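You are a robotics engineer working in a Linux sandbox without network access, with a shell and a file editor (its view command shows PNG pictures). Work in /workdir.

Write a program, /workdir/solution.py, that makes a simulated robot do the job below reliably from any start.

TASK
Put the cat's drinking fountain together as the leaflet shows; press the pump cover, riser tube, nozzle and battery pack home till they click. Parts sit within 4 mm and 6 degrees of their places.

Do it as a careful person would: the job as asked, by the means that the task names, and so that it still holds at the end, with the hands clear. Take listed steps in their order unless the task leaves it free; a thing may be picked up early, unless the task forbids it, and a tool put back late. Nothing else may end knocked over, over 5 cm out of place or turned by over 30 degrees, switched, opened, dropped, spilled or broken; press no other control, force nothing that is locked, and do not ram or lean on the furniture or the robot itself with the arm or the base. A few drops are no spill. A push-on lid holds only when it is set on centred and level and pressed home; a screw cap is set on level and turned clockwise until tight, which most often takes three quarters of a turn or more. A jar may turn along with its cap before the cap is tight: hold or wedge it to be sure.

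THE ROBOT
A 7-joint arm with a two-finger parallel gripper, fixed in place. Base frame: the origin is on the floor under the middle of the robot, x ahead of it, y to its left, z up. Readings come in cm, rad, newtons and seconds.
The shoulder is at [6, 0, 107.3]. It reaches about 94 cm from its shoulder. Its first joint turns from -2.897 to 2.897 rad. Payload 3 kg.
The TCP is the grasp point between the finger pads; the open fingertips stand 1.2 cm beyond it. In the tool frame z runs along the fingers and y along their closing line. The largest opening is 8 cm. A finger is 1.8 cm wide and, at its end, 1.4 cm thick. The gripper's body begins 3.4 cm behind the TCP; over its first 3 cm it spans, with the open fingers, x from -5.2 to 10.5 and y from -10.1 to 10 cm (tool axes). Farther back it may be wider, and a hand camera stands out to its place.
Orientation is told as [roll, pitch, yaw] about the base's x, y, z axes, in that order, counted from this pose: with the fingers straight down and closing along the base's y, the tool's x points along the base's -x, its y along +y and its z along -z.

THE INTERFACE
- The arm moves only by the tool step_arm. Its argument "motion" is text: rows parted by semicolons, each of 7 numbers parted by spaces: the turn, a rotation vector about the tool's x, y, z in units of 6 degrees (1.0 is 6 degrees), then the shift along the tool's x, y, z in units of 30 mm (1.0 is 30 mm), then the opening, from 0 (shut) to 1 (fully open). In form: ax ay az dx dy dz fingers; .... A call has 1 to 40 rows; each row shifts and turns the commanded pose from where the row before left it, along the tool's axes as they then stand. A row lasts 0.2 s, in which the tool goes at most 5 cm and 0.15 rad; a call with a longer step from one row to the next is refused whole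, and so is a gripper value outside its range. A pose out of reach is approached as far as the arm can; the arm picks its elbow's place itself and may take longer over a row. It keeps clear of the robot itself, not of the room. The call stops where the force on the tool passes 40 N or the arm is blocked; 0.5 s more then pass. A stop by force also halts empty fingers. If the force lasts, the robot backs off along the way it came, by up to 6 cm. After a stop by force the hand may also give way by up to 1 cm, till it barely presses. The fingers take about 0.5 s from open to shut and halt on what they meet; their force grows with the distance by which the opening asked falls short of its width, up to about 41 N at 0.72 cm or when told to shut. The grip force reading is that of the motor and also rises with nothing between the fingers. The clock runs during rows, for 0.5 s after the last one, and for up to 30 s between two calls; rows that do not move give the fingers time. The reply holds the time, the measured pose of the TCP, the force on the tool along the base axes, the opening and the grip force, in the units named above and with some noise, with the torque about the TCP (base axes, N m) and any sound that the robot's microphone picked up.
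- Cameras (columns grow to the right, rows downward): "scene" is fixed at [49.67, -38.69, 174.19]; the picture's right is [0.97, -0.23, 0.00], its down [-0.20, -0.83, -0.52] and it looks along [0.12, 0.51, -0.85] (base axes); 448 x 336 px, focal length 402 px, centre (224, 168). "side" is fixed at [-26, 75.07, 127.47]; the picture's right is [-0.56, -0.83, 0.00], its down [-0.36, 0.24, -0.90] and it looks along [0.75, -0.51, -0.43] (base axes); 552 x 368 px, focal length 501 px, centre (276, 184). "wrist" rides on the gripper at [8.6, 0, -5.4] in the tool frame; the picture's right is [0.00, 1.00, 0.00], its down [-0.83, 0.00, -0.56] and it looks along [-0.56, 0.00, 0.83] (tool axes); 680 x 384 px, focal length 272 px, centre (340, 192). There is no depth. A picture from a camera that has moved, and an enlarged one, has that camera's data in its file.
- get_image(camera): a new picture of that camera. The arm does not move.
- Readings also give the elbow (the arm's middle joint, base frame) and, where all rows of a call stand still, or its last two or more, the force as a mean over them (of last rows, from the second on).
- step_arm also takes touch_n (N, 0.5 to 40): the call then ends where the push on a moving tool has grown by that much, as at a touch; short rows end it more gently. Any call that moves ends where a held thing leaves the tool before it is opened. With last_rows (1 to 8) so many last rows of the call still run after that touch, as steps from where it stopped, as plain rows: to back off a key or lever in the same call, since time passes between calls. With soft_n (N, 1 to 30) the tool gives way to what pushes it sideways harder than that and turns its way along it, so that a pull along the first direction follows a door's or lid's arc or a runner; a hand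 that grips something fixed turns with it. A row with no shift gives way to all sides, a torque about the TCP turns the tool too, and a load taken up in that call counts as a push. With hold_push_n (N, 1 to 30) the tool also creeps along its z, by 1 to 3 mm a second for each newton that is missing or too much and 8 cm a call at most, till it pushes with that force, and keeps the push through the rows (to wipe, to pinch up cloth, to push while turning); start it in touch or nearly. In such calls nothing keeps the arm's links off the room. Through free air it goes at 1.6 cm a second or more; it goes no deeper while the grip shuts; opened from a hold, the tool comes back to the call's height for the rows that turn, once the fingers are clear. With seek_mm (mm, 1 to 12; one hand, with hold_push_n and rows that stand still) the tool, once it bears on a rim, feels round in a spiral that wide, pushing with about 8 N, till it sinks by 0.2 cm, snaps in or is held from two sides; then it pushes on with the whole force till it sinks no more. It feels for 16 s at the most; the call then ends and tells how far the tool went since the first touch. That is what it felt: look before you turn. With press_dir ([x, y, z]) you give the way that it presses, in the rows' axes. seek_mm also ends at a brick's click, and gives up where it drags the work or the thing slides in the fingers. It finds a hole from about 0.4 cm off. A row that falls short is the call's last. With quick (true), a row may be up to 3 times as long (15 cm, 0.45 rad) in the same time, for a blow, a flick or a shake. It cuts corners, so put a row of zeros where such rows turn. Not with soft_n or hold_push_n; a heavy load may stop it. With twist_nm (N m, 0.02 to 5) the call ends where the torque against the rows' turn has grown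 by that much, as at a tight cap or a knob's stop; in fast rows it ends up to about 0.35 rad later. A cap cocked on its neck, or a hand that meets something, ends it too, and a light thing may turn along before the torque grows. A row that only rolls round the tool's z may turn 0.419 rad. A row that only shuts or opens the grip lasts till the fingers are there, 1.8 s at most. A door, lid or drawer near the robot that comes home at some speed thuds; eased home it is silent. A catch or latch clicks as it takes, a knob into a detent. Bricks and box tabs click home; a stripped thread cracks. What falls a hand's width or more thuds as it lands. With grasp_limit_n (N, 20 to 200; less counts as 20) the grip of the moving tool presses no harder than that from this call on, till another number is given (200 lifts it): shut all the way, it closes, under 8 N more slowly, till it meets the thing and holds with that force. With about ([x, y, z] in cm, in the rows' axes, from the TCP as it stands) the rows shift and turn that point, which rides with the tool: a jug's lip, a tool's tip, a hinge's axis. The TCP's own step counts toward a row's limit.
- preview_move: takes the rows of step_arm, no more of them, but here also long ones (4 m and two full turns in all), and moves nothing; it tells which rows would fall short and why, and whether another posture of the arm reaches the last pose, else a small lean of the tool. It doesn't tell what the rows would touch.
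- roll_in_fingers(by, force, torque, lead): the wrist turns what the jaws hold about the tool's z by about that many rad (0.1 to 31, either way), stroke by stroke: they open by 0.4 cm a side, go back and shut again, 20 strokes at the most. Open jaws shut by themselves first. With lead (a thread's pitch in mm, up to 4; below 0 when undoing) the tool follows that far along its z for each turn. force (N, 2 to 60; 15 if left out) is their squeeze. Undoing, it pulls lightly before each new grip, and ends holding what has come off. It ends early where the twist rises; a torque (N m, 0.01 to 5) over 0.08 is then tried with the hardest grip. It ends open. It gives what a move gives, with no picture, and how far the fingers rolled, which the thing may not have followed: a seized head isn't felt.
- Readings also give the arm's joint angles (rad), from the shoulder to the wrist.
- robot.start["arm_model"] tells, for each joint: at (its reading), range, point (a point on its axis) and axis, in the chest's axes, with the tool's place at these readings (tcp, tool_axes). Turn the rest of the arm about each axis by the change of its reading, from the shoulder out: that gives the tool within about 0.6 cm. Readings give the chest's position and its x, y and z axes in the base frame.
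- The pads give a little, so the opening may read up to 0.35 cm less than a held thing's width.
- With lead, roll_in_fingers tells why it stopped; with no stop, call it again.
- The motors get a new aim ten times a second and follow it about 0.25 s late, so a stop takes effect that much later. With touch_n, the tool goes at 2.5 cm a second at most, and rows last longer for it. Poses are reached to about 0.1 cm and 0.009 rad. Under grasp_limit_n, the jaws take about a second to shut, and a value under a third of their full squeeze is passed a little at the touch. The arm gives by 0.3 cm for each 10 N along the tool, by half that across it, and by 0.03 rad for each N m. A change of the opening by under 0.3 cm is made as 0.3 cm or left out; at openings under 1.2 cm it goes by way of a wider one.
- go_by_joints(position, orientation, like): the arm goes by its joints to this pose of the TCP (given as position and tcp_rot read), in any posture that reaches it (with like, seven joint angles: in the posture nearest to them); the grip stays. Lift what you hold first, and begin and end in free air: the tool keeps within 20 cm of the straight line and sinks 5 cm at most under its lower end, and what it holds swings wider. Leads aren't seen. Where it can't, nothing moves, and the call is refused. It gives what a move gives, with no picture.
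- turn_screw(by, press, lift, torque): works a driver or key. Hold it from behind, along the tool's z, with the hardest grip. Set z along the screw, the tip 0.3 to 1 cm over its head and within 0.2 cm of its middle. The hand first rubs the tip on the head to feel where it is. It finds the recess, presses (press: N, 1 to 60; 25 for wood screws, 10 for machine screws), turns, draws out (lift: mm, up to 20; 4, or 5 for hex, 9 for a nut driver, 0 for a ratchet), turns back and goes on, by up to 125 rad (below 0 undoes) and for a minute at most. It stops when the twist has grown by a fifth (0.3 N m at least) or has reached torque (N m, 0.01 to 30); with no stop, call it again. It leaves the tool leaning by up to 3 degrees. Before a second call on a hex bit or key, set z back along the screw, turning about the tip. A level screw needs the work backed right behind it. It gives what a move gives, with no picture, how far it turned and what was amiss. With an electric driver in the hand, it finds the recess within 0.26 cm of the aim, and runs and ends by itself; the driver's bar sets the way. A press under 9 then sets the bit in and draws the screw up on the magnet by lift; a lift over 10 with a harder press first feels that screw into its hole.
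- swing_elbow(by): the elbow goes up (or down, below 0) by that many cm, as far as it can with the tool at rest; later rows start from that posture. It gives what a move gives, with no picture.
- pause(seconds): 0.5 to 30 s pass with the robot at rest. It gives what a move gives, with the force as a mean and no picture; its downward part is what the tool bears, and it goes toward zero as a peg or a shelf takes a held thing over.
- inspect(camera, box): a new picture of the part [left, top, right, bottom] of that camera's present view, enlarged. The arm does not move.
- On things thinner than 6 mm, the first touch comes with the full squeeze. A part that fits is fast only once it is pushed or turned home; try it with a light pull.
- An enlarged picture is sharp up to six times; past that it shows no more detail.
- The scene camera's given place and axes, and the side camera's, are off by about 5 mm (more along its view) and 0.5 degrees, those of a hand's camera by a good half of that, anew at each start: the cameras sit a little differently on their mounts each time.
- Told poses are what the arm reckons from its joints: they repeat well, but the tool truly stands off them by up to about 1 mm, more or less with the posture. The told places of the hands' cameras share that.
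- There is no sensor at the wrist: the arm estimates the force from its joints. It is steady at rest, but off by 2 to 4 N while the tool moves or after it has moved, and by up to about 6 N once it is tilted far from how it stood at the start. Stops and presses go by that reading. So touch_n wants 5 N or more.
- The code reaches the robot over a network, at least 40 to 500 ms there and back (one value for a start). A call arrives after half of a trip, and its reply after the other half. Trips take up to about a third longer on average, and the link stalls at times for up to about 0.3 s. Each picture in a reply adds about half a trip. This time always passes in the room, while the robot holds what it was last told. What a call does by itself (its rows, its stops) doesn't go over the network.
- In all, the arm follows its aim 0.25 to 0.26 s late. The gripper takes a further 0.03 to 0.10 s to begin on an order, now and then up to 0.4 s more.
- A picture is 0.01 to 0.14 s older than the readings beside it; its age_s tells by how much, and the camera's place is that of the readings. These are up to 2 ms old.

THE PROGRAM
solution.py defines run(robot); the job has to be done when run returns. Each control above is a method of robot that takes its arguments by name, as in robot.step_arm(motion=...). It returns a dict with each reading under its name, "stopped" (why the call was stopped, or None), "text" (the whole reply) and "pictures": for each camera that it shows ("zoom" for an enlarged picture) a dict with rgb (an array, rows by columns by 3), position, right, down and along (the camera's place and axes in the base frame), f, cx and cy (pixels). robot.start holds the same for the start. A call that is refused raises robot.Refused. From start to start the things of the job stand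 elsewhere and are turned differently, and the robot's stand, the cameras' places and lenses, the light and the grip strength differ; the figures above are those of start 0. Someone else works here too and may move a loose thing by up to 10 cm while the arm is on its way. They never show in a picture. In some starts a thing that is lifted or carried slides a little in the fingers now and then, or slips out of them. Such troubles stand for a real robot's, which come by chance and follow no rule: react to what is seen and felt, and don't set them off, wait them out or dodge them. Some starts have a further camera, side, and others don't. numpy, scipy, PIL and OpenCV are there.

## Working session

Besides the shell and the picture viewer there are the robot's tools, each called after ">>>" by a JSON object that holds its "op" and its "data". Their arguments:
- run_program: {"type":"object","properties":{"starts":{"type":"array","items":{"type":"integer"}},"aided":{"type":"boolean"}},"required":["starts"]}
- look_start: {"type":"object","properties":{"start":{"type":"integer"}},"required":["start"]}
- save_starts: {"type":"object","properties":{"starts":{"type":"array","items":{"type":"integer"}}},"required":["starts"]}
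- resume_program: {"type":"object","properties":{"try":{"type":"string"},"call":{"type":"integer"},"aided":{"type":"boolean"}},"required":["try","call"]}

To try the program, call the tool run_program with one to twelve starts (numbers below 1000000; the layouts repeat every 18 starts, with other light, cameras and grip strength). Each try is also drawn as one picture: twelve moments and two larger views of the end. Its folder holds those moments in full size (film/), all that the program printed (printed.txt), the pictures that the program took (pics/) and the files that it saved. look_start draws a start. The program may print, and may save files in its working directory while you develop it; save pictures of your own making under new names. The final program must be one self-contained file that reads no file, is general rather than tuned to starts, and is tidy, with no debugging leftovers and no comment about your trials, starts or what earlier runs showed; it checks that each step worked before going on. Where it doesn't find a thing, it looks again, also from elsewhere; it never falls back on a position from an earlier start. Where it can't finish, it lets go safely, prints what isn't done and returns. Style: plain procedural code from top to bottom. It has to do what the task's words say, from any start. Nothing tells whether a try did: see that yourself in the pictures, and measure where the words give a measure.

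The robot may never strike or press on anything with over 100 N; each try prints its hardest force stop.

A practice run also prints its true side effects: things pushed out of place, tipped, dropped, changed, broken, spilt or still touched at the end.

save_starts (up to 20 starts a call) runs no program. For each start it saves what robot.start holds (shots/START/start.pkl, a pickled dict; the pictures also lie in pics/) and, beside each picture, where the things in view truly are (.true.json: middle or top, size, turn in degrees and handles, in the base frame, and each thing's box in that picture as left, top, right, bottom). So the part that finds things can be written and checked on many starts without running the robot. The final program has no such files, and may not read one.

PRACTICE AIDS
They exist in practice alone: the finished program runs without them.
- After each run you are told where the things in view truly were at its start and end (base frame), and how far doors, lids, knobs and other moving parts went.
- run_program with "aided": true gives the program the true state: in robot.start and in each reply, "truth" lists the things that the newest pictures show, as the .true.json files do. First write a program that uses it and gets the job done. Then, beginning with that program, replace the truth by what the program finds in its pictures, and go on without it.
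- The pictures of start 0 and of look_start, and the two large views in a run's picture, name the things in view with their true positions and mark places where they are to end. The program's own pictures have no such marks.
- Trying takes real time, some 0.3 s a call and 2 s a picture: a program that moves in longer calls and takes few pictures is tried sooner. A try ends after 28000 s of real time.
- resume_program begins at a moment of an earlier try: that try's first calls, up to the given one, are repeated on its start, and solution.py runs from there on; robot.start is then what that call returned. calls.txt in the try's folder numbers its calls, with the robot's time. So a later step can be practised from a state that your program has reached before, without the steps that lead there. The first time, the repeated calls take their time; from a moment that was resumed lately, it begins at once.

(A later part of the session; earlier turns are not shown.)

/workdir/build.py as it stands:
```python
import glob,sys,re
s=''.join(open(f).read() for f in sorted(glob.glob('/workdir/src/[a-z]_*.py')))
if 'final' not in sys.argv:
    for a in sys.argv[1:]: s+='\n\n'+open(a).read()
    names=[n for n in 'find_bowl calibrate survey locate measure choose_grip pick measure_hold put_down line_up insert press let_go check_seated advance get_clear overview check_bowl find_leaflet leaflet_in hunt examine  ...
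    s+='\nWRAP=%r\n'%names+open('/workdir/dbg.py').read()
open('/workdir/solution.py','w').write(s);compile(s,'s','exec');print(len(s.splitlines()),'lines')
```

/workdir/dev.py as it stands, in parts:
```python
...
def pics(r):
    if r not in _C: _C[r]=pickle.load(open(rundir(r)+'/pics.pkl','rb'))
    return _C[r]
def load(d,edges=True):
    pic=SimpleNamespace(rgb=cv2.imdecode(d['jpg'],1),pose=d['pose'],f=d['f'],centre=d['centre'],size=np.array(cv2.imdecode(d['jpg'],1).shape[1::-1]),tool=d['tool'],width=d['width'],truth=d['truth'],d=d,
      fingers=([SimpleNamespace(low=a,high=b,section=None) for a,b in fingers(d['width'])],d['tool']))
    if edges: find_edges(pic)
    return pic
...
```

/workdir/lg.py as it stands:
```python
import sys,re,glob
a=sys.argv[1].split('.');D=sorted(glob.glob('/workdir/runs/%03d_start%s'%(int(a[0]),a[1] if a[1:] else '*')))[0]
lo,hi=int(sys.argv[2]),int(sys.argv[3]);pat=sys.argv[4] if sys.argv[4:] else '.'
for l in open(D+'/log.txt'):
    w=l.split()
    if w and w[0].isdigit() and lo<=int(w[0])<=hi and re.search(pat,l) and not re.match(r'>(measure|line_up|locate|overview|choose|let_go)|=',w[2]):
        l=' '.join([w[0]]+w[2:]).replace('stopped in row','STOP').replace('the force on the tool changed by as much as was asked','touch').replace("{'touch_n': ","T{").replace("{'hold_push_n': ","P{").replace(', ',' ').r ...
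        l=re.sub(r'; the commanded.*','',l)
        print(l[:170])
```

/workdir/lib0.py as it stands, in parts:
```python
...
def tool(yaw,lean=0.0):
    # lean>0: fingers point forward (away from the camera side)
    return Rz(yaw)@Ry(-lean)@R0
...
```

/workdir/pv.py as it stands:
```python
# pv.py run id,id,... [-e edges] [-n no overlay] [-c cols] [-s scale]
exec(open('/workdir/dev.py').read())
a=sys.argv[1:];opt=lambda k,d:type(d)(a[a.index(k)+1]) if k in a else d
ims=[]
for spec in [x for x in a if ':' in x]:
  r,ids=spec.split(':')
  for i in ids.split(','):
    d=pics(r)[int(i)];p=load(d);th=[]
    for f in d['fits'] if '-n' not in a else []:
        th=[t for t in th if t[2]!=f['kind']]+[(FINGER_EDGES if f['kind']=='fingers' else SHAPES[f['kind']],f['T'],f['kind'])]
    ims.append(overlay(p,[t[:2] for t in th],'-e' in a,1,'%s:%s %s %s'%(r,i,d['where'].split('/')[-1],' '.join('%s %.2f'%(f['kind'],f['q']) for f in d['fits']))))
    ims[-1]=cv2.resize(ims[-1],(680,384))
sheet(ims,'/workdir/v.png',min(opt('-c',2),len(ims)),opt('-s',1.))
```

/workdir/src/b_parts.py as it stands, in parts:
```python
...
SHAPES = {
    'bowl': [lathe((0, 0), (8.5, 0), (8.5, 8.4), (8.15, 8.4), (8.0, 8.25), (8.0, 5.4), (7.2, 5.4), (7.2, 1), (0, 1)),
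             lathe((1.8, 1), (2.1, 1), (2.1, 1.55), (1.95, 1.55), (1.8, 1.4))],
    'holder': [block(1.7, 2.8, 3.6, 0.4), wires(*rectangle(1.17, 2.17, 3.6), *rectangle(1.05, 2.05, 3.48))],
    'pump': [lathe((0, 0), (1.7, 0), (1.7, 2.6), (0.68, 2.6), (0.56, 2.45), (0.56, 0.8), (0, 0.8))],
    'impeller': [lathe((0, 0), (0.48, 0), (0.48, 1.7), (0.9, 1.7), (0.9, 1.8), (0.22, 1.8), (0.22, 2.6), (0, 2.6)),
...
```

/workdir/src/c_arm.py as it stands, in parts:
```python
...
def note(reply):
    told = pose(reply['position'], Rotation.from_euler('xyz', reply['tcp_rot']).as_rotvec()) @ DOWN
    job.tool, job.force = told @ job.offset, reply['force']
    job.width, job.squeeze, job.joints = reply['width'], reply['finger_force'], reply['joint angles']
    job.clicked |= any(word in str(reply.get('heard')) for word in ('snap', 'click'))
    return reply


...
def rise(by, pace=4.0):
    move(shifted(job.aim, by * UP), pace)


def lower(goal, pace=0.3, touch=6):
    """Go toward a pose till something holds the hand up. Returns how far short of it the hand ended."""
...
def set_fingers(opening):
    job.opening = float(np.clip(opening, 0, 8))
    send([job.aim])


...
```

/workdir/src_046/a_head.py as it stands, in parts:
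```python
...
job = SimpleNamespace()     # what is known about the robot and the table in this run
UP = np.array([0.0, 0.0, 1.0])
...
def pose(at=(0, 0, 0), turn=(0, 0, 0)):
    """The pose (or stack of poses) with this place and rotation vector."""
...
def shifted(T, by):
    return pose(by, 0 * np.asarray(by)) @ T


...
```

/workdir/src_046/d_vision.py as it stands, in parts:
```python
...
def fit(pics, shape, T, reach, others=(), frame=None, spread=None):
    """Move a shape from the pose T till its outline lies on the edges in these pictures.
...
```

>>> {"op": "run_program", "data": {"starts": [8,9,12,14,15,17,0,1], "aided": true}}

```text
start 8: the program ran to its end; ended at 1134 s after 682 calls; force stops 0; side effects: none; picture: runs/053_start8/film.png
truly, at the start (base frame, cm): cat fountain bowl middle [72.6, 22.7, 78.2], turned 179.0 degrees; fountain pump middle [61.7, 39.2, 75.3], turned 68.0 degrees; impeller middle [55.0, 33.9, 75.3], turned -166.0 degrees; foam sleeve middle [44.7, 57.7, 75.7], turned -77.0 degrees; filter basket middle [61.1, 63.9, 75.7], turned -74.0 degrees; carbon filter middle [77.7, 4.3, 74.8], turned -19.0 degrees; carbon filter middle [66.2, 8.5, 74.8], turned 121.0 degrees; carbon filter middle [59.9, -7.2, 74.8], turned 77.0 degrees; steel drinking dish middle [84.2, -12.5, 75.1], turned -97.0 degrees; flower spout middle [53.5, 11.4, 74.8], turned 0.0 degrees; pump cover middle [57.0, 23.2, 75.6], turned 151.0 degrees; riser tube middle [77.8, 36.6, 74.9], turned -175.0 degrees; nozzle middle [61.4, -18.6, 74.8], turned -39.0 degrees; battery pack middle [54.1, 2.3, 75.0], turned -71.0 degrees; small drying block middle [52.8, 50.5, 74.8], turned -90.0 degrees
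truly, at the end (base frame, cm): cat fountain bowl middle [72.6, 22.7, 78.2], turned 179.0 degrees; fountain pump middle [74.4, 22.7, 76.3], turned 53.0 degrees; impeller middle [74.5, 22.7, 77.1], turned 179.0 degrees; foam sleeve middle [56.4, 33.5, 75.7], turned 49.0 degrees; filter basket middle [61.1, 63.9, 75.7], turned -74.0 degrees; carbon filter middle [77.7, 4.3, 74.8], turned -19.0 degrees; carbon filter middle [66.2, 8.5, 74.8], turned 121.0 degrees; carbon filter middle [59.9, -7.2, 74.8], turned 77.0 degrees; steel drinking dish middle [84.2, -12.5, 75.1], turned -97.0 degrees; flower spout middle [53.5, 11.4, 74.8], turned 0.0 degrees; pump cover middle [74.4, 22.7, 78.4], turned 137.0 degrees; riser tube middle [77.8, 36.6, 74.9], turned -175.0 degrees; nozzle middle [61.4, -18.6, 74.8], turned -39.0 degrees; battery pack middle [54.1, 2.3, 75.0], turned -71.0 degrees; small drying block middle [52.8, 50.5, 74.8], turned -90.0 degrees; fountain leaflet middle [96.6, 31.4, 87.3], turned -86.0 degrees
The sleeve: it is not in the fingers as it should be.
The sleeve: it is not in the fingers as it should be.
The sleeve: it is not in the fingers as it should be.
The sleeve: it is not in the fingers as it should be.
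The sleeve: it is not in the fingers as it should be.
The sleeve: it is not in the fingers as it should be.
The sleeve: it is not in the fingers as it should be.
The sleeve: it is not in the fingers as it should be.
The sleeve: it is not in the fingers as it should be.
The sleeve: it is not in the fingers as it should be.
The sleeve: it is not in the fingers as it should be.
The sleeve: it is not in the fingers as it should be.
The sleeve: it is not in the fingers as it should be.
The sleeve: it is not in the fingers as it should be.
Not fitted: sleeve, riser, basket, filter, filter, filter, dish, flower, nozzle, battery.
calls 682 pics 158 cpu 170 t 1133.6

start 9: the program ran to its end; ended at 1273 s after 779 calls; force stops 0; side effects: none; picture: runs/053_start9/film.png
truly, at the start (base frame, cm): cat fountain bowl middle [58.9, -26.9, 78.2], turned -93.0 degrees; fountain pump middle [32.6, -14.1, 75.3], turned 125.0 degrees; impeller middle [29.2, 0.7, 75.3], turned 50.0 degrees; foam sleeve middle [42.1, 10.2, 75.7], turned 150.0 degrees; filter basket middle [60.1, -2.8, 75.7], turned -159.0 degrees; carbon filter middle [33.2, -38.6, 74.8], turned -101.0 degrees; carbon filter middle [32.0, -28.1, 74.8], turned -143.0 degrees; carbon filter middle [36.4, -58.9, 74.8], turned 70.0 degrees; steel drinking dish middle [61.7, -52.0, 75.1], turned -86.0 degrees; flower spout middle [32.0, -48.9, 74.8], turned -166.0 degrees; pump cover middle [43.9, -14.0, 75.6], turned 93.0 degrees; riser tube middle [40.6, 19.9, 74.9], turned 57.0 degrees; nozzle middle [44.7, -34.8, 74.8], turned -144.0 degrees; battery pack middle [41.5, -45.1, 75.0], turned -9.0 degrees; small drying block middle [37.8, 0.5, 74.8], turned -90.0 degrees; fountain leaflet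 middle [83.0, -29.0, 87.3], turned -89.0 degrees
truly, at the end (base frame, cm): cat fountain bowl middle [58.9, -26.9, 78.2], turned -93.0 degrees; fountain pump middle [59.0, -25.0, 76.3], turned 137.0 degrees; impeller middle [59.1, -25.0, 77.1], turned 12.0 degrees; foam sleeve middle [39.3, -22.4, 75.7], turned -108.0 degrees; filter basket middle [60.1, -2.8, 75.7], turned -159.0 degrees; carbon filter middle [33.2, -38.6, 74.8], turned -101.0 degrees; carbon filter middle [32.0, -28.1, 74.8], turned -143.0 degrees; carbon filter middle [36.4, -58.9, 74.8], turned 70.0 degrees; steel drinking dish middle [61.7, -52.0, 75.1], turned -86.0 degrees; flower spout middle [32.0, -48.9, 74.8], turned -166.0 degrees; pump cover middle [59.0, -25.0, 78.4], turned 51.0 degrees; riser tube middle [40.4, 20.0, 74.9], turned 131.0 degrees; nozzle middle [44.7, -34.8, 74.8], turned -144.0 degrees; battery pack middle [41.5, -45.1, 75.0], turned -9.0 degrees; small drying block middle [37.8, 0.5, 74.8], turned -90.0 degrees; fountain leaflet middle [83.0, -29.0, 87.3], turned -89.0 degrees
The cover: the fingers missed it.
The sleeve: it is not in the fingers as it should be.
The sleeve: it is not in the fingers as it should be.
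The sleeve: it is not in the fingers as it should be.
The sleeve: it is not in the fingers as it should be.
The sleeve: it is not in the fingers as it should be.
The sleeve: it is not in the fingers as it should be.
The sleeve: it is not in the fingers as it should be.
The sleeve: it is not in the fingers as it should be.
The sleeve: it is not in the fingers as it should be.
The sleeve: it is not in the fingers as it should be.
The sleeve: it is not in the fingers as it should be.
The sleeve: it is not in the fingers as it should be.
The sleeve: it is not in the fingers as it should be.
The sleeve: it is not in the fingers as it should be.
Not fitted: sleeve, riser, basket, filter, filter, filter, dish, flower, nozzle, battery.
calls 779 pics 179 cpu 215 t 1273.0

start 12: the program ran to its end; ended at 943 s after 701 calls; force stops 0; side effects: none; picture: runs/053_start12/film.png
truly, at the start (base frame, cm): cat fountain bowl middle [19.1, 66.3, 78.2], turned 106.0 degrees; fountain pump middle [29.7, 46.2, 75.3], turned 36.0 degrees; impeller middle [-21.9, 62.2, 75.3], turned -161.0 degrees; foam sleeve middle [15.8, 43.3, 75.7], turned 81.0 degrees; filter basket middle [-3.4, 70.8, 75.7], turned -5.0 degrees; carbon filter middle [47.1, 50.4, 74.8], turned 61.0 degrees; carbon filter middle [35.1, 57.1, 74.8], turned -126.0 degrees; carbon filter middle [73.1, 47.5, 74.8], turned -140.0 degrees; steel drinking dish middle [62.2, 65.0, 75.1], turned 85.0 degrees; flower spout middle [61.1, 46.7, 74.8], turned -117.0 degrees; pump cover middle [-18.7, 52.6, 75.6], turned 17.0 degrees; riser tube middle [0.9, 53.5, 74.9], turned -118.0 degrees; nozzle middle [13.0, 49.8, 74.8], turned -55.0 degrees; battery pack middle [37.8, 66.3, 75.0],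 turned 102.0 degrees; small drying block middle [-0.5, 47.8, 74.8], turned 0.0 degrees
truly, at the end (base frame, cm): cat fountain bowl middle [19.1, 66.3, 78.2], turned 106.0 degrees; fountain pump middle [19.5, 64.5, 76.3], turned 68.0 degrees; impeller middle [19.5, 64.5, 77.1], turned 180.0 degrees; foam sleeve middle [29.6, 46.4, 75.7], turned -11.0 degrees; filter basket middle [-3.4, 70.8, 75.7], turned -5.0 degrees; carbon filter middle [47.1, 50.4, 74.8], turned 61.0 degrees; carbon filter middle [35.1, 57.1, 74.8], turned -126.0 degrees; carbon filter middle [73.1, 47.5, 74.8], turned -140.0 degrees; steel drinking dish middle [62.2, 65.0, 75.1], turned 85.0 degrees; flower spout middle [61.1, 46.7, 74.8], turned -117.0 degrees; pump cover middle [19.5, 64.5, 78.4], turned -26.0 degrees; riser tube middle [0.9, 53.5, 74.9], turned -118.0 degrees; nozzle middle [13.0, 49.8, 74.8], turned -55.0 degrees; battery pack middle [37.8, 66.3, 75.0], turned 102.0 degrees; small drying block middle [-0.5, 47.8, 74.8], turned 0.0 degrees
The sleeve: it is not in the fingers as it should be.
The sleeve: it is not in the fingers as it should be.
The sleeve: it is not in the fingers as it should be.
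The sleeve: it is not in the fingers as it should be.
The sleeve: it is not in the fingers as it should be.
The sleeve: it is not in the fingers as it should be.
The sleeve: it is not in the fingers as it should be.
The sleeve: it is not in the fingers as it should be.
The sleeve: it is not in the fingers as it should be.
The sleeve: it is not in the fingers as it should be.
The sleeve: it is not in the fingers as it should be.
The sleeve: it is not in the fingers as it should be.
The sleeve: it is not in the fingers as it should be.
The sleeve: it is not in the fingers as it should be.
Not fitted: sleeve, riser, basket, filter, filter, filter, dish, flower, nozzle, battery.
calls 701 pics 166 cpu 176 t 943.1

start 14: the program ran to its end; ended at 1047 s after 687 calls; force stops 0; side effects: none; picture: runs/053_start14/film.png
truly, at the start (base frame, cm): cat fountain bowl middle [17.7, 59.9, 78.2], turned 86.0 degrees; fountain pump middle [7.1, 45.4, 75.3], turned 179.0 degrees; impeller middle [17.5, 42.5, 75.3], turned -91.0 degrees; foam sleeve middle [0.4, 57.9, 75.7], turned -119.0 degrees; filter basket middle [-18.3, 76.0, 75.7], turned 27.0 degrees; carbon filter middle [40.4, 47.3, 74.8], turned 76.0 degrees; carbon filter middle [31.3, 39.6, 74.8], turned -160.0 degrees; carbon filter middle [66.4, 61.2, 74.8], turned -70.0 degrees; steel drinking dish middle [46.7, 64.1, 75.1], turned 85.0 degrees; flower spout middle [63.8, 41.3, 74.8], turned 33.0 degrees; pump cover middle [0.3, 67.1, 75.6], turned 102.0 degrees; riser tube middle [10.3, 36.6, 74.9], turned 169.0 degrees; nozzle middle [25.1, 43.1, 74.8], turned 5.0 degrees; battery pack middle [50.6, 48.4, 75.0], turned 5.0 degrees; small drying block middle [-5.5, 42.8, 74.8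], turned 0.0 degrees; fountain leaflet middle [21.9, 86.4, 87.3], turned -3.0 degrees
truly, at the end (base frame, cm): cat fountain bowl middle [17.7, 59.9, 78.2], turned 86.0 degrees; fountain pump middle [17.6, 58.0, 76.3], turned 176.0 degrees; impeller middle [17.6, 58.0, 77.1], turned -74.0 degrees; foam sleeve middle [-7.9, 60.2, 75.7], turned -141.0 degrees; filter basket middle [-18.3, 76.0, 75.7], turned 27.0 degrees; carbon filter middle [40.4, 47.3, 74.8], turned 76.0 degrees; carbon filter middle [31.3, 39.6, 74.8], turned -160.0 degrees; carbon filter middle [66.4, 61.2, 74.8], turned -70.0 degrees; steel drinking dish middle [46.7, 64.1, 75.1], turned 85.0 degrees; flower spout middle [63.8, 41.3, 74.8], turned 33.0 degrees; pump cover middle [17.6, 58.0, 78.4], turned 76.0 degrees; riser tube middle [10.3, 36.6, 74.9], turned 169.0 degrees; nozzle middle [25.1, 43.1, 74.8], turned 5.0 degrees; battery pack middle [50.6, 48.4, 75.0], turned 5.0 degrees; small drying block middle [-5.5, 42.8, 74.8], turned 0.0 degrees; fountain leaflet middle [21.9, 86.4, 87.3], turned -3.0 degrees
The sleeve: it is not in the fingers as it should be.
The sleeve: it is not in the fingers as it should be.
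The sleeve: it is not in the fingers as it should be.
The sleeve: it is not in the fingers as it should be.
The sleeve: it is not in the fingers as it should be.
The sleeve: it is not in the fingers as it should be.
The sleeve: it is not in the fingers as it should be.
The sleeve: it is not in the fingers as it should be.
The sleeve: it is not in the fingers as it should be.
The sleeve: it is not in the fingers as it should be.
The sleeve: it is not in the fingers as it should be.
The sleeve: it is not in the fingers as it should be.
The sleeve: it is not in the fingers as it should be.
The sleeve: it is not in the fingers as it should be.
While getting clear: the hand did not get there.
Stopped: the hand did not get there.
Not fitted: sleeve, riser, basket, filter, filter, filter, dish, flower, nozzle, battery.
calls 687 pics 157 cpu 168 t 1046.4

start 15: the program ran to its end; ended at 977 s after 691 calls; force stops 0; side effects: none; picture: runs/053_start15/film.png
truly, at the start (base frame, cm): cat fountain bowl middle [42.2, 51.1, 78.2], turned -38.0 degrees; fountain pump middle [13.5, 47.5, 75.3], turned 5.0 degrees; impeller middle [46.9, 68.7, 75.3], turned -152.0 degrees; foam sleeve middle [7.9, 62.2, 75.7], turned -19.0 degrees; filter basket middle [25.5, 81.0, 75.7], turned -24.0 degrees; carbon filter middle [55.0, 22.1, 74.8], turned -50.0 degrees; carbon filter middle [42.6, 27.6, 74.8], turned -164.0 degrees; carbon filter middle [72.8, 17.2, 74.8], turned -75.0 degrees; steel drinking dish middle [81.5, 32.2, 75.1], turned 12.0 degrees; flower spout middle [53.5, 62.7, 74.8], turned -33.0 degrees; pump cover middle [31.2, 62.7, 75.6], turned 72.0 degrees; riser tube middle [26.0, 48.9, 74.9], turned -54.0 degrees; nozzle middle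 [30.4, 36.2, 74.8], turned 86.0 degrees; battery pack middle [59.2, 37.5, 75.0], turned -132.0 degrees; small drying block middle [15.8, 58.9, 74.8], turned -45.0 degrees
truly, at the end (base frame, cm): cat fountain bowl middle [42.2, 51.1, 78.2], turned -38.0 degrees; fountain pump middle [40.7, 52.2, 76.3], turned -17.0 degrees; impeller middle [40.7, 52.2, 77.1], turned -53.0 degrees; foam sleeve middle [23.8, 64.6, 75.7], turned -23.0 degrees; filter basket middle [25.5, 81.0, 75.7], turned -24.0 degrees; carbon filter middle [55.0, 22.1, 74.8], turned -50.0 degrees; carbon filter middle [42.6, 27.6, 74.8], turned -164.0 degrees; carbon filter middle [72.8, 17.2, 74.8], turned -75.0 degrees; steel drinking dish middle [81.5, 32.2, 75.1], turned 12.0 degrees; flower spout middle [53.5, 62.7, 74.8], turned -33.0 degrees; pump cover middle [40.7, 52.2, 78.4], turned -8.0 degrees; riser tube middle [26.0, 48.9, 74.9], turned -54.0 degrees; nozzle middle [30.4, 36.2, 74.8], turned 86.0 degrees; battery pack middle [59.2, 37.5, 75.0], turned -132.0 degrees; small drying block middle [15.8, 58.9, 74.8], turned -45.0 degrees; fountain leaflet middle [63.3, 73.4, 87.3], turned -45.0 degrees
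The sleeve: it is not in the fingers as it should be.
The sleeve: it is not in the fingers as it should be.
The sleeve: it is not in the fingers as it should be.
The sleeve: it is not in the fingers as it should be.
The sleeve: it is not in the fingers as it should be.
The sleeve: it is not in the fingers as it should be.
The sleeve: it is not in the fingers as it should be.
The sleeve: it is not in the fingers as it should be.
The sleeve: it is not in the fingers as it should be.
The sleeve: it is not in the fingers as it should be.
The sleeve: it is not in the fingers as it should be.
The sleeve: it is not in the fingers as it should be.
The sleeve: it is not in the fingers as it should be.
The sleeve: it is not in the fingers as it should be.
Not fitted: sleeve, riser, basket, filter, filter, filter, dish, flower, nozzle, battery.
calls 691 pics 160 cpu 168 t 976.9

start 17: the program ran to its end; ended at 919 s after 660 calls; force stops 0; side effects: none; picture: runs/053_start17/film.png
truly, at the start (base frame, cm): cat fountain bowl middle [23.1, 46.6, 78.2], turned 65.0 degrees; fountain pump middle [33.1, 64.2, 75.3], turned -9.0 degrees; impeller middle [-0.6, 77.6, 75.3], turned 65.0 degrees; foam sleeve middle [12.8, 75.6, 75.7], turned -39.0 degrees; filter basket middle [-16.2, 68.3, 75.7], turned -130.0 degrees; carbon filter middle [36.8, 72.4, 74.8], turned -41.0 degrees; carbon filter middle [66.2, 43.6, 74.8], turned 154.0 degrees; carbon filter middle [41.1, 43.4, 74.8], turned -103.0 degrees; steel drinking dish middle [51.0, 69.5, 75.1], turned -3.0 degrees; flower spout middle [65.8, 56.7, 74.8], turned -57.0 degrees; pump cover middle [1.7, 65.5, 75.6], turned -117.0 degrees; riser tube middle [-9.6, 52.7, 74.9], turned 45.0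 degrees; nozzle middle [56.9, 57.1, 74.8], turned -28.0 degrees; battery pack middle [28.1, 71.4, 75.0], turned -148.0 degrees; small drying block middle [-0.5, 47.8, 74.8], turned 0.0 degrees
truly, at the end (base frame, cm): cat fountain bowl middle [23.1, 46.6, 78.2], turned 65.0 degrees; fountain pump middle [22.2, 45.0, 76.3], turned 14.0 degrees; impeller middle [22.2, 44.9, 77.1], turned 51.0 degrees; foam sleeve middle [41.9, 52.9, 75.7], turned -126.0 degrees; filter basket middle [-16.2, 68.3, 75.7], turned -130.0 degrees; carbon filter middle [36.8, 72.4, 74.8], turned -41.0 degrees; carbon filter middle [66.2, 43.6, 74.8], turned 154.0 degrees; carbon filter middle [41.1, 43.4, 74.8], turned -103.0 degrees; steel drinking dish middle [51.0, 69.5, 75.1], turned -3.0 degrees; flower spout middle [65.8, 56.7, 74.8], turned -57.0 degrees; pump cover middle [22.2, 45.0, 78.4], turned -144.0 degrees; riser tube middle [-9.6, 52.7, 74.9], turned 45.0 degrees; nozzle middle [56.9, 57.1, 74.8], turned -28.0 degrees; battery pack middle [28.1, 71.4, 75.0], turned -148.0 degrees
The sleeve: it is not in the fingers as it should be.
The sleeve: it is no longer where it was.
The sleeve: it is not in the fingers as it should be.
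The sleeve: it is not in the fingers as it should be.
The sleeve: it is not in the fingers as it should be.
The sleeve: it is not in the fingers as it should be.
The sleeve: it is not in the fingers as it should be.
The sleeve: it is not in the fingers as it should be.
The sleeve: it is not in the fingers as it should be.
The sleeve: it is not in the fingers as it should be.
The sleeve: it is not in the fingers as it should be.
The sleeve: it is not in the fingers as it should be.
The sleeve: it is not in the fingers as it should be.
The sleeve: it is not in the fingers as it should be.
Not fitted: sleeve, riser, basket, filter, filter, filter, dish, flower, nozzle, battery.
calls 660 pics 155 cpu 168 t 919.3

start 0: the program ran to its end; ended at 1181 s after 671 calls; force stops 0; side effects: none; picture: runs/053_start0/film.png
truly, at the start (base frame, cm): cat fountain bowl middle [59.8, 24.8, 78.2], turned -45.0 degrees; fountain pump middle [46.7, 36.2, 75.3], turned 128.0 degrees; impeller middle [37.1, 40.9, 75.3], turned -83.0 degrees; foam sleeve middle [32.5, 49.1, 75.7], turned -138.0 degrees; filter basket middle [41.8, 59.5, 75.7], turned 44.0 degrees; carbon filter middle [49.4, 8.5, 74.8], turned 63.0 degrees; carbon filter middle [66.6, 0.7, 74.8], turned 65.0 degrees; carbon filter middle [70.5, 9.5, 74.8], turned -153.0 degrees; steel drinking dish middle [88.8, 14.0, 75.1], turned -29.0 degrees; flower spout middle [74.4, -5.2, 74.8], turned -25.0 degrees; pump cover middle [46.9, 16.8, 75.6], turned 134.0 degrees; riser tube middle [38.7, 21.7, 74.9], turned -172.0 degrees; nozzle middle [76.3, 27.5, 74.8], turned -49.0 degrees; battery pack middle [56.1, -2.9, 75.0], turned -145.0 degrees
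truly, at the end (base frame, cm): cat fountain bowl middle [59.8, 24.8, 78.2], turned -45.0 degrees; fountain pump middle [58.6, 26.0, 76.3], turned 173.0 degrees; impeller middle [58.5, 26.0, 77.1], turned -105.0 degrees; foam sleeve middle [48.3, 43.9, 75.7], turned -102.0 degrees; filter basket middle [41.8, 59.5, 75.7], turned 44.0 degrees; carbon filter middle [49.4, 8.5, 74.8], turned 63.0 degrees; carbon filter middle [66.6, 0.7, 74.8], turned 65.0 degrees; carbon filter middle [70.5, 9.5, 74.8], turned -153.0 degrees; steel drinking dish middle [88.8, 14.0, 75.1], turned -29.0 degrees; flower spout middle [74.4, -5.2, 74.8], turned -25.0 degrees; pump cover middle [58.6, 26.0, 78.4], turned 105.0 degrees; riser tube middle [38.7, 21.7, 74.9], turned -172.0 degrees; nozzle middle [76.3, 27.5, 74.8], turned -49.0 degrees; battery pack middle [56.1, -2.9, 75.0], turned -145.0 degrees; small drying block middle [33.4, 34.2, 74.8], turned -45.0 degrees; fountain leaflet middle [77.8, 50.8, 87.3], turned -46.0 degrees
The sleeve: it is not in the fingers as it should be.
The sleeve: it is not in the fingers as it should be.
The sleeve: it is not in the fingers as it should be.
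The sleeve: it is no longer where it was.
The sleeve: it is not in the fingers as it should be.
The sleeve: it is not in the fingers as it should be.
The sleeve: it is not in the fingers as it should be.
The sleeve: it is not in the fingers as it should be.
The sleeve: it is not in the fingers as it should be.
The sleeve: it is not in the fingers as it should be.
The sleeve: it is not in the fingers as it should be.
The sleeve: it is not in the fingers as it should be.
The sleeve: it is not in the fingers as it should be.
The sleeve: it is not in the fingers as it should be.
Not fitted: sleeve, riser, basket, filter, filter, filter, dish, flower, nozzle, battery.
calls 671 pics 159 cpu 180 t 1180.9

start 1: the program ran to its end; ended at 653 s after 424 calls; force stops 0; side effects: none; picture: runs/053_start1/film.png
truly, at the start (base frame, cm): cat fountain bowl middle [25.4, 61.2, 78.2], turned -92.0 degrees; fountain pump middle [4.1, 63.9, 75.3], turned 159.0 degrees; impeller middle [13.6, 64.2, 75.3], turned 102.0 degrees; foam sleeve middle [13.4, 40.5, 75.7], turned 58.0 degrees; filter basket middle [-10.1, 73.5, 75.7], turned -7.0 degrees; carbon filter middle [46.1, 43.5, 74.8], turned -28.0 degrees; carbon filter middle [64.3, 49.1, 74.8], turned 43.0 degrees; carbon filter middle [41.6, 63.6, 74.8], turned 139.0 degrees; steel drinking dish middle [57.3, 68.3, 75.1], turned 9.0 degrees; flower spout middle [30.5, 42.9, 74.8], turned -140.0 degrees; pump cover middle [-6.8, 52.7, 75.6], turned 87.0 degrees; riser tube middle [8.4, 50.8, 74.9], turned 109.0 degrees; nozzle middle [40.9, 69.9, 74.8], turned -53.0 degrees; battery pack middle [55.1, 45.7, 75.0], turned -45.0 degrees
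truly, at the end (base frame, cm): cat fountain bowl middle [25.4, 61.2, 78.2], turned -92.0 degrees; fountain pump middle [25.4, 63.0, 76.3], turned 127.0 degrees; impeller middle [13.6, 64.2, 75.3], turned 102.0 degrees; foam sleeve middle [13.4, 40.5, 75.7], turned 58.0 degrees; filter basket middle [-10.1, 73.5, 75.7], turned -7.0 degrees; carbon filter middle [46.1, 43.5, 74.8], turned -28.0 degrees; carbon filter middle [64.3, 49.1, 74.8], turned 43.0 degrees; steel drinking dish middle [57.3, 68.3, 75.1], turned 9.0 degrees; flower spout middle [30.5, 42.9, 74.8], turned -140.0 degrees; pump cover middle [-6.8, 52.7, 75.6], turned 87.0 degrees; riser tube middle [8.4, 50.8, 74.9], turned 109.0 degrees; battery pack middle [55.1, 45.7, 75.0], turned -45.0 degrees; small drying block middle [-0.5, 47.8, 74.8], turned 0.0 degrees; fountain leaflet middle [25.7, 91.9, 87.3], turned 3.0 degrees
The impeller: it is no longer where it was.
The impeller: it is no longer where it was.
The impeller: it is no longer where it was.
The impeller: it is no longer where it was.
The impeller: it is no longer where it was.
The impeller: it is no longer where it was.
The impeller: it is no longer where it was.
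The impeller: it is no longer where it was.
The impeller: it is no longer where it was.
The impeller: it is no longer where it was.
The impeller: it is no longer where it was.
The impeller: it is no longer where it was.
The impeller: it is no longer where it was.
The impeller: it is no longer where it was.
Not fitted: impeller, cover, sleeve, riser, basket, filter, filter, filter, dish, flower, nozzle, battery.
calls 424 pics 125 cpu 187 t 653.4
```

```bash
cd /workdir; grep -n ">pick sleeve" runs/053_start8/log.txt | head -1; python3 lg.py 53.8 150 180 | cut -c1-150 | head -32; grep -h "fit#.* sleeve" runs/053_start8/log.txt | head -5 | cut -c1-40
```

```text
194: 139  180.3  >pick sleeve
150 fit#37 sleeve q0.07 d [0.09 0.02 0.46] [-0.3 2.3 0 ] ERR [0.18 0.01 -0.54] tilt 2.4/0
151 fit#38 sleeve q0.20 d [-0.35 -0.14 0.95] [ 0.6 3.3 0 ] ERR [0.66 0.12 -1.03] tilt 3.5/0
151 ! it is not in the fingers as it should be
151 ! it is not in the fingers as it should be
151 ! it is not in the fingers as it should be
151 >get_clear
152 step 4 [73.28 24.79 89.08] [0.0 0.002 0.515] F [2.4 1.8 -0.9] w 0.34 35.2 Q 0.3 0.7 0.1 1.5 -0.1 0.9 -0.1
152 >put_down
154 step 5 [59.09 38.81 88.1] [0.003 0.002 1.124] F [0.9 2.6 -0.4] w 0.34 34.7 Q 0.5 0.6 0.2 1.8 -0.1 0.8 -0.4
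155 step 15 T{8} [59.13 38.79 80.75] [0.001 0.0 1.124] F [1.2 1.8 1.1] w 0.34 34.6 Q 0.5 0.7 0.2 1.8 -0.2 0.7 -0.4
156 fit#39 sleeve q0.07 d [ 0.16 -0.05 0.21] [0.2 0.2 0 ] ERR [0.14 -0.1 -0.22] tilt 0.4/0
157 fit#40 sleeve q0.15 d [ 0.12 -0.17 0.45] [ 0.5 1.8 0 ] ERR [0.27 -0.07 -0.47] tilt 2.0/0
158 step 5 T{6} [59.1 38.74 78.7] [0.001 0.002 1.124] F [0.2 0.9 0.4] w 0.34 34.6 Q 0.5 0.7 0.2 1.8 -0.2 0.7 -0.4
159 step 17 T{6} [59.14 38.78 77.72] [0.003 0.002 1.124] F [0.3 1.9 0.1] w 0.36 35.1 STOP 11: touch
160 step 11 T{6} [59.15 38.79 77.72] [0.003 0.002 1.124] F [-0.1 1.8 0.2] w 0.36 35.0 STOP 4: touch
161 step 1 [59.15 38.79 77.72] [0.003 0.002 1.124] F [0.2 1.8 -0.7] w 1.76 0.0 Q 0.5 0.8 0.2 1.7 -0.2 0.6 -0.4
162 step 3 [59.07 38.71 80.12] [0.003 0.002 1.124] F [1.5 1.7 -1.7] w 1.76 0.0 Q 0.5 0.7 0.2 1.8 -0.2 0.7 -0.4
163 step 2 [59.04 38.68 84.14] [0.003 0.002 1.124] F [1.9 1.9 -1.9] w 1.76 0.2 Q 0.5 0.6 0.2 1.8 -0.2 0.7 -0.4
164 step 1 [59.06 38.71 84.17] [0.003 0.002 1.124] F [1.9 2.0 -1.2] w 2.77 0.0 Q 0.5 0.6 0.2 1.8 -0.2 0.7 -0.4
165 step 4 [59.09 38.75 89.22] [0.003 0.002 1.124] F [1.6 1.7 -1.6] w 2.77 0.1 Q 0.4 0.6 0.2 1.8 -0.1 0.8 -0.4
165 >check_bowl
167 step 7 [66.54 20.18 106.13] [0.002 0.164 0.319] F [1.4 0.8 -0.4] w 8.01 0.2 Q 0.3 0.4 0.0 1.5 -0.0 1.4 0.0
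168 fit#41 bowl q0.64 d [-0.11 0.07 0 ] [ 0 0 0.] ERR [0.08 0.11 -0.01] tilt 0.0/0
168 >examine sleeve
170 step 10 [58.86 41.03 88.8] [0.0 -0.007 -0.902] F [1.3 1.0 -0.2] w 8.01 0.0 Q 0.7 0.6 -0.0 1.7 0.0 0.8 1.5
173 step 12 [57.84 35.42 88.73] [-0.002 -0.002 0.602] F [0.8 2.9 -0.4] w 8.01 0.1 Q 0.4 0.5 0.2 1.9 -0.1 0.8 0.1
176 step 14 [64.03 34.66 88.71] [0.002 0.0 2.302] F [1.2 1.6 -1.7] w 8.01 0.0 Q 0.1 0.7 0.5 1.7 -0.4 0.9 -1.5
177 >pose_in sleeve
177 fit#44 sleeve q0.74 d [ 0.01 -0.07 -0.01] [0 -0.1 0 ] ERR [0.15 0.0 -0.02] tilt 0.1/0
177 >advance sleeve
178 grip True ([59.27 38.9 77.69 0.0 -0.0 0.0 0.42] (2.3 0.8))
178 >pick sleeve
 138  180.3    fit#35 sleeve q0.84 d [-0
 141  184.5    fit#36 sleeve q0.77 d [ 0
 150  200.4     fit#37 sleeve q0.07 d [0
 151  200.4     fit#38 sleeve q0.20 d [-
 156  209.9    fit#39 sleeve q0.07 d [ 0
```

```bash
cd /workdir && python3 lg.py 53.8 139 150 | cut -c1-150; python3 pv.py 53.8:36,37,38,39 -c 2 -n
```

```text
139 grip True ([42.66 58.93 77.69 0.0 -0.0 0.0 0.03] (2.3 0.8))
139 >pick sleeve
140 step 4 [42.58 58.89 82.73] [0.002 0.0 1.048] F [1.5 2.6 -0.5] w 2.3 0.1 Q 0.8 0.8 0.2 1.6 -0.2 0.8 0.1
141 fit#36 sleeve q0.77 d [ 0.01 0 0 ] [ 0 0 0.] ERR [0.05 0.03 -0.01] tilt 0.0/0
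142 step 1 [42.53 58.89 80.67] [0.002 0.0 1.046] F [2.0 1.1 -0.8] w 2.3 0.0 Q 0.8 0.8 0.2 1.6 -0.2 0.8 0.1
143 step 6 T{7} [42.58 58.9 77.75] [0.002 -0.002 1.046] F [1.9 1.8 0.8] w 2.3 0.0 Q 0.8 0.9 0.2 1.6 -0.2 0.7 0.1
144 step 1 [42.55 58.89 77.72] [0.002 0.0 1.047] F [1.9 1.7 0.9] w 0.42 35.0 Q 0.8 0.9 0.2 1.6 -0.2 0.7 0.1
145 step 3 [42.57 58.88 80.16] [0.002 0.0 1.046] F [1.2 0.7 -0.8] w 0.36 35.0 Q 0.8 0.8 0.2 1.6 -0.2 0.8 0.1
145 >insert sleeve
147 step 2 [42.6 58.91 88.12] [0.002 0.0 1.046] F [1.2 2.2 -1.3] w 0.36 35.3 Q 0.8 0.7 0.3 1.6 -0.2 0.9 0.1
148 step 12 [73.22 24.88 88.11] [0.0 0.002 0.517] F [1.1 1.5 0.0] w 0.36 35.3 Q 0.3 0.7 0.1 1.5 -0.1 0.9 -0.1
149 step 8 T{8} [73.24 24.8 84.06] [0.0 0.002 0.517] F [0.2 2.3 0.5] w 0.36 35.3 Q 0.3 0.8 0.1 1.5 -0.1 0.9 -0.1
150 fit#37 sleeve q0.07 d [0.09 0.02 0.46] [-0.3 2.3 0 ] ERR [0.18 0.01 -0.54] tilt 2.4/0
```

View /workdir/v.png

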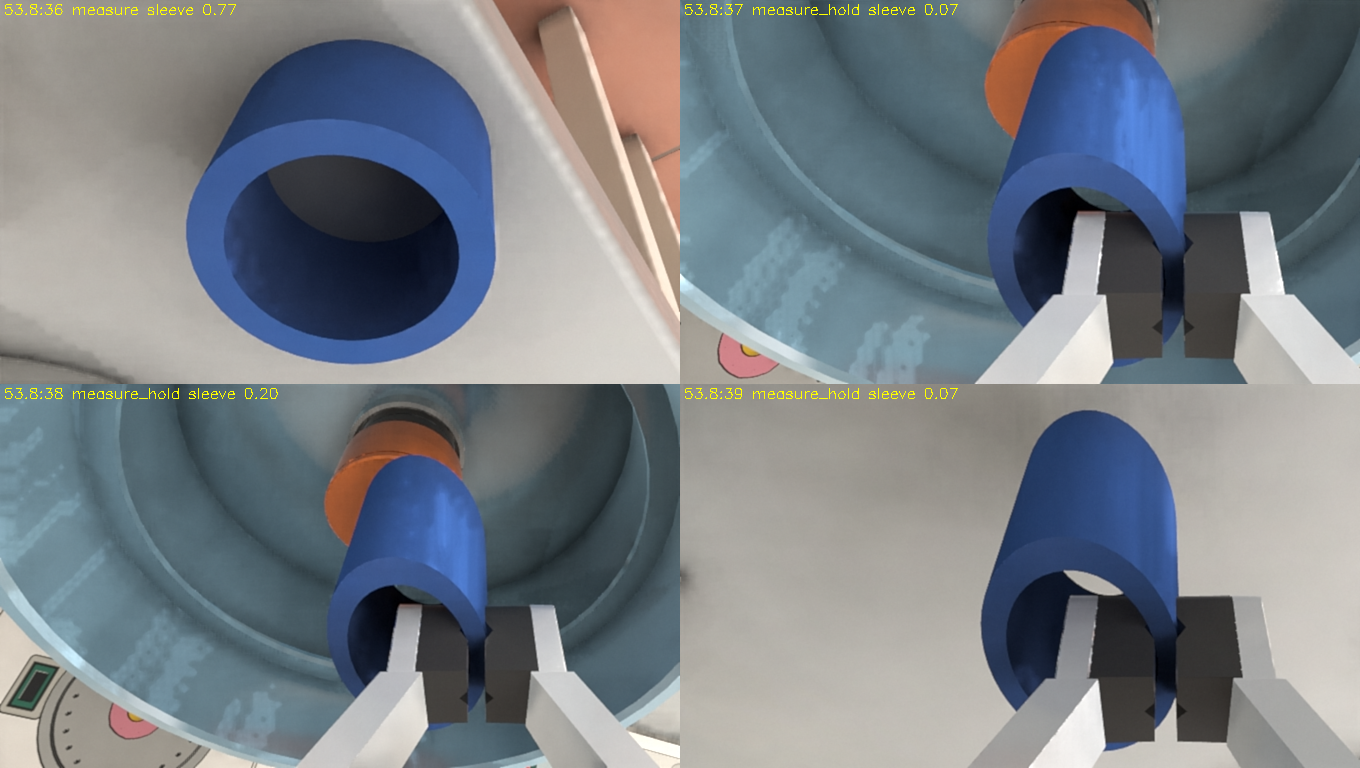

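```bash
cd /workdir && cat > x_sl.py <<'E'
def run(robot):
    job.robot, job.offset, job.mount_error, job.clicked = robot, np.eye(4), np.eye(4), False
    note(robot.start);job.aim, job.opening, job.held,job.hold,job.leaflet,job.things,job.table = job.tool, 0, None,None,None,[],74
    job.shoulder=np.array([6,0,107.3])
    def T():
        t=robot.get_image(camera='wrist')['truth'];return [(x['centre'],x['tilt'],x['size']) for x in t if x['name'] in('foam sleeve','pump cover')]
    print(T())
    for z in (82.8,82.2,81.4):
        lower(shifted(job.aim,(z-job.aim[2,3])*UP),0.2,6);print(job.tool[:3,3].round(2),job.width,job.squeeze,job.force,T())
    set_fingers(1.8);print(T());rise(3);print(T())
E
python3 build.py x_sl.py
cat > t_sq.py <<'E'
exec(open('/workdir/dev.py').read())
for r in ('53.8','53.9','53.12','53.14','53.15','53.17','53.0'):
    P=[d for d in pics(r) if d['held']=='sleeve']
    for d in (P[0],P[4]):
        p=load(d);out=[]
        for s in (0.5,0.54,0.58,0.62,0.66,0.7):
            S=np.diag([1,s,1,1.])
            T,q=fit([p],SHAPES['sleeve'],p.tool@S@d['hold'],(0.5,0.1,0.7,0,0.2,0),(),p.tool@pose((0,0,0.6)),(0.2,0.05,0.2,0,0.06,0))
            out.append((q,s,(inv(S)@inv(p.tool)@T-d['hold'])[:3,3].round(2)))
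        print(r,d['width'],' '.join('%.2f'%o[0] for o in out),max(out,key=lambda o:o[0])[1:])
E
python3 t_sq.py
```

```text
1722 lines
53.8 0.36 0.29 0.44 0.61 0.48 0.28 0.27 (0.58, array([ 0.04, -0.08,  0.15]))
53.8 0.34 0.35 0.56 0.78 0.52 0.34 0.25 (0.58, array([-0.04,  0.04,  0.08]))
53.9 0.36 0.33 0.46 0.72 0.65 0.40 0.31 (0.58, array([ 0.05, -0.08, -0.17]))
53.9 0.4 0.26 0.43 0.77 0.61 0.20 0.25 (0.58, array([ 0.03, -0.  , -0.13]))
53.12 0.4 0.39 0.41 0.45 0.39 0.29 0.25 (0.58, array([ 0.  , -0.1 , -0.27]))
53.12 0.4 0.32 0.43 0.71 0.56 0.41 0.31 (0.58, array([ 0.21, -0.04, -0.1 ]))
53.14 0.36 0.32 0.56 0.78 0.56 0.34 0.29 (0.58, array([ 0.1 , -0.  , -0.07]))
53.14 0.39 0.38 0.50 0.73 0.52 0.32 0.28 (0.58, array([-0.07,  0.08, -0.14]))
53.15 0.39 0.32 0.44 0.57 0.49 0.32 0.28 (0.58, array([ 0.12, -0.01, -0.05]))
53.15 0.39 0.39 0.49 0.81 0.50 0.35 0.27 (0.58, array([-0.05, -0.04,  0.1 ]))
53.17 0.4 0.29 0.34 0.57 0.64 0.46 0.30 (0.62, array([ 0.06, -0.01,  0.17]))
53.17 0.4 0.29 0.34 0.60 0.66 0.45 0.30 (0.62, array([-0.08, -0.05,  0.11]))
53.0 0.35 0.37 0.55 0.66 0.48 0.29 0.25 (0.58, array([ 0.05, -0.  ,  0.14]))
53.0 0.37 0.38 0.56 0.63 0.43 0.31 0.27 (0.58, array([-0.2 ,  0.06,  0.12]))
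```

>>> {"op": "resume_program", "data": {"try": "053_start8", "call": 149, "aided": true}}

```text
start 8: the program ran to its end; ended at 215 s after 14 calls; force stops 0; side effects: none; picture: runs/054_start8/film.png
truly, at the start (base frame, cm): cat fountain bowl middle [72.6, 22.7, 78.2], turned 179.0 degrees; fountain pump middle [61.7, 39.2, 75.3], turned 68.0 degrees; impeller middle [55.0, 33.9, 75.3], turned -166.0 degrees; foam sleeve middle [44.7, 57.7, 75.7], turned -77.0 degrees; filter basket middle [61.1, 63.9, 75.7], turned -74.0 degrees; carbon filter middle [77.7, 4.3, 74.8], turned -19.0 degrees; carbon filter middle [66.2, 8.5, 74.8], turned 121.0 degrees; carbon filter middle [59.9, -7.2, 74.8], turned 77.0 degrees; steel drinking dish middle [84.2, -12.5, 75.1], turned -97.0 degrees; flower spout middle [53.5, 11.4, 74.8], turned 0.0 degrees; pump cover middle [57.0, 23.2, 75.6], turned 151.0 degrees; riser tube middle [77.8, 36.6, 74.9], turned -175.0 degrees; nozzle middle [61.4, -18.6, 74.8], turned -39.0 degrees; battery pack middle [54.1, 2.3, 75.0], turned -71.0 degrees; small drying block middle [52.8, 50.5, 74.8], turned -90.0 degrees
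truly, at the end (base frame, cm): cat fountain bowl middle [72.6, 22.7, 78.2], turned 179.0 degrees; fountain pump middle [74.4, 22.8, 76.3], turned 51.0 degrees; impeller middle [74.4, 22.7, 77.1], turned 178.0 degrees; foam sleeve middle [74.4, 22.7, 76.7], turned -103.0 degrees; filter basket middle [61.1, 63.9, 75.7], turned -74.0 degrees; carbon filter middle [77.7, 4.3, 74.8], turned -19.0 degrees; carbon filter middle [66.2, 8.5, 74.8], turned 121.0 degrees; carbon filter middle [59.9, -7.2, 74.8], turned 77.0 degrees; steel drinking dish middle [84.2, -12.5, 75.1], turned -97.0 degrees; flower spout middle [53.5, 11.4, 74.8], turned 0.0 degrees; pump cover middle [74.4, 22.8, 78.4], turned 136.0 degrees; riser tube middle [77.8, 36.6, 74.9], turned -175.0 degrees; nozzle middle [61.4, -18.6, 74.8], turned -39.0 degrees; battery pack middle [54.1, 2.3, 75.0], turned -71.0 degrees; fountain leaflet middle [96.6, 31.4, 87.3], turned -86.0 degrees; small drying block middle [52.8, 50.5, 74.8], turned -90.0 degrees
[([74.3, 22.7, 82.1], 0, [5.6, 5.6, 3.4]), ([74.4, 22.7, 78.4], 0, [4.0, 4.0, 3.3])]
[73.31 24.79 83.69] 0.36 35.2 [0.7, 1.7, -0.4] [([74.4, 22.7, 81.8], 1, [5.6, 5.6, 3.4]), ([74.4, 22.7, 78.5], 0, [4.0, 4.0, 3.3])]
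[73.31 24.74 82.54] 0.36 34.7 [1.3, 1.2, 4.6] [([74.4, 22.6, 80.6], 2, [5.6, 5.6, 3.4]), ([74.4, 22.8, 78.5], 1, [4.0, 4.0, 3.3])]
[73.33 24.75 82.53] 0.36 34.9 [1.2, 2.2, 1.1] [([74.4, 22.6, 80.6], 2, [5.6, 5.6, 3.4]), ([74.4, 22.8, 78.5], 1, [4.0, 4.0, 3.3])]
[([73.8, 23.2, 79.5], 26, [5.6, 5.6, 3.4]), ([74.4, 22.8, 78.4], 0, [4.0, 4.0, 3.3])]
[([74.4, 22.7, 76.7], 0, [5.6, 5.6, 3.4]), ([74.4, 22.8, 78.4], 0, [4.0, 4.0, 3.3])]
calls 14 pics 0 cpu 0 t 214.8
```

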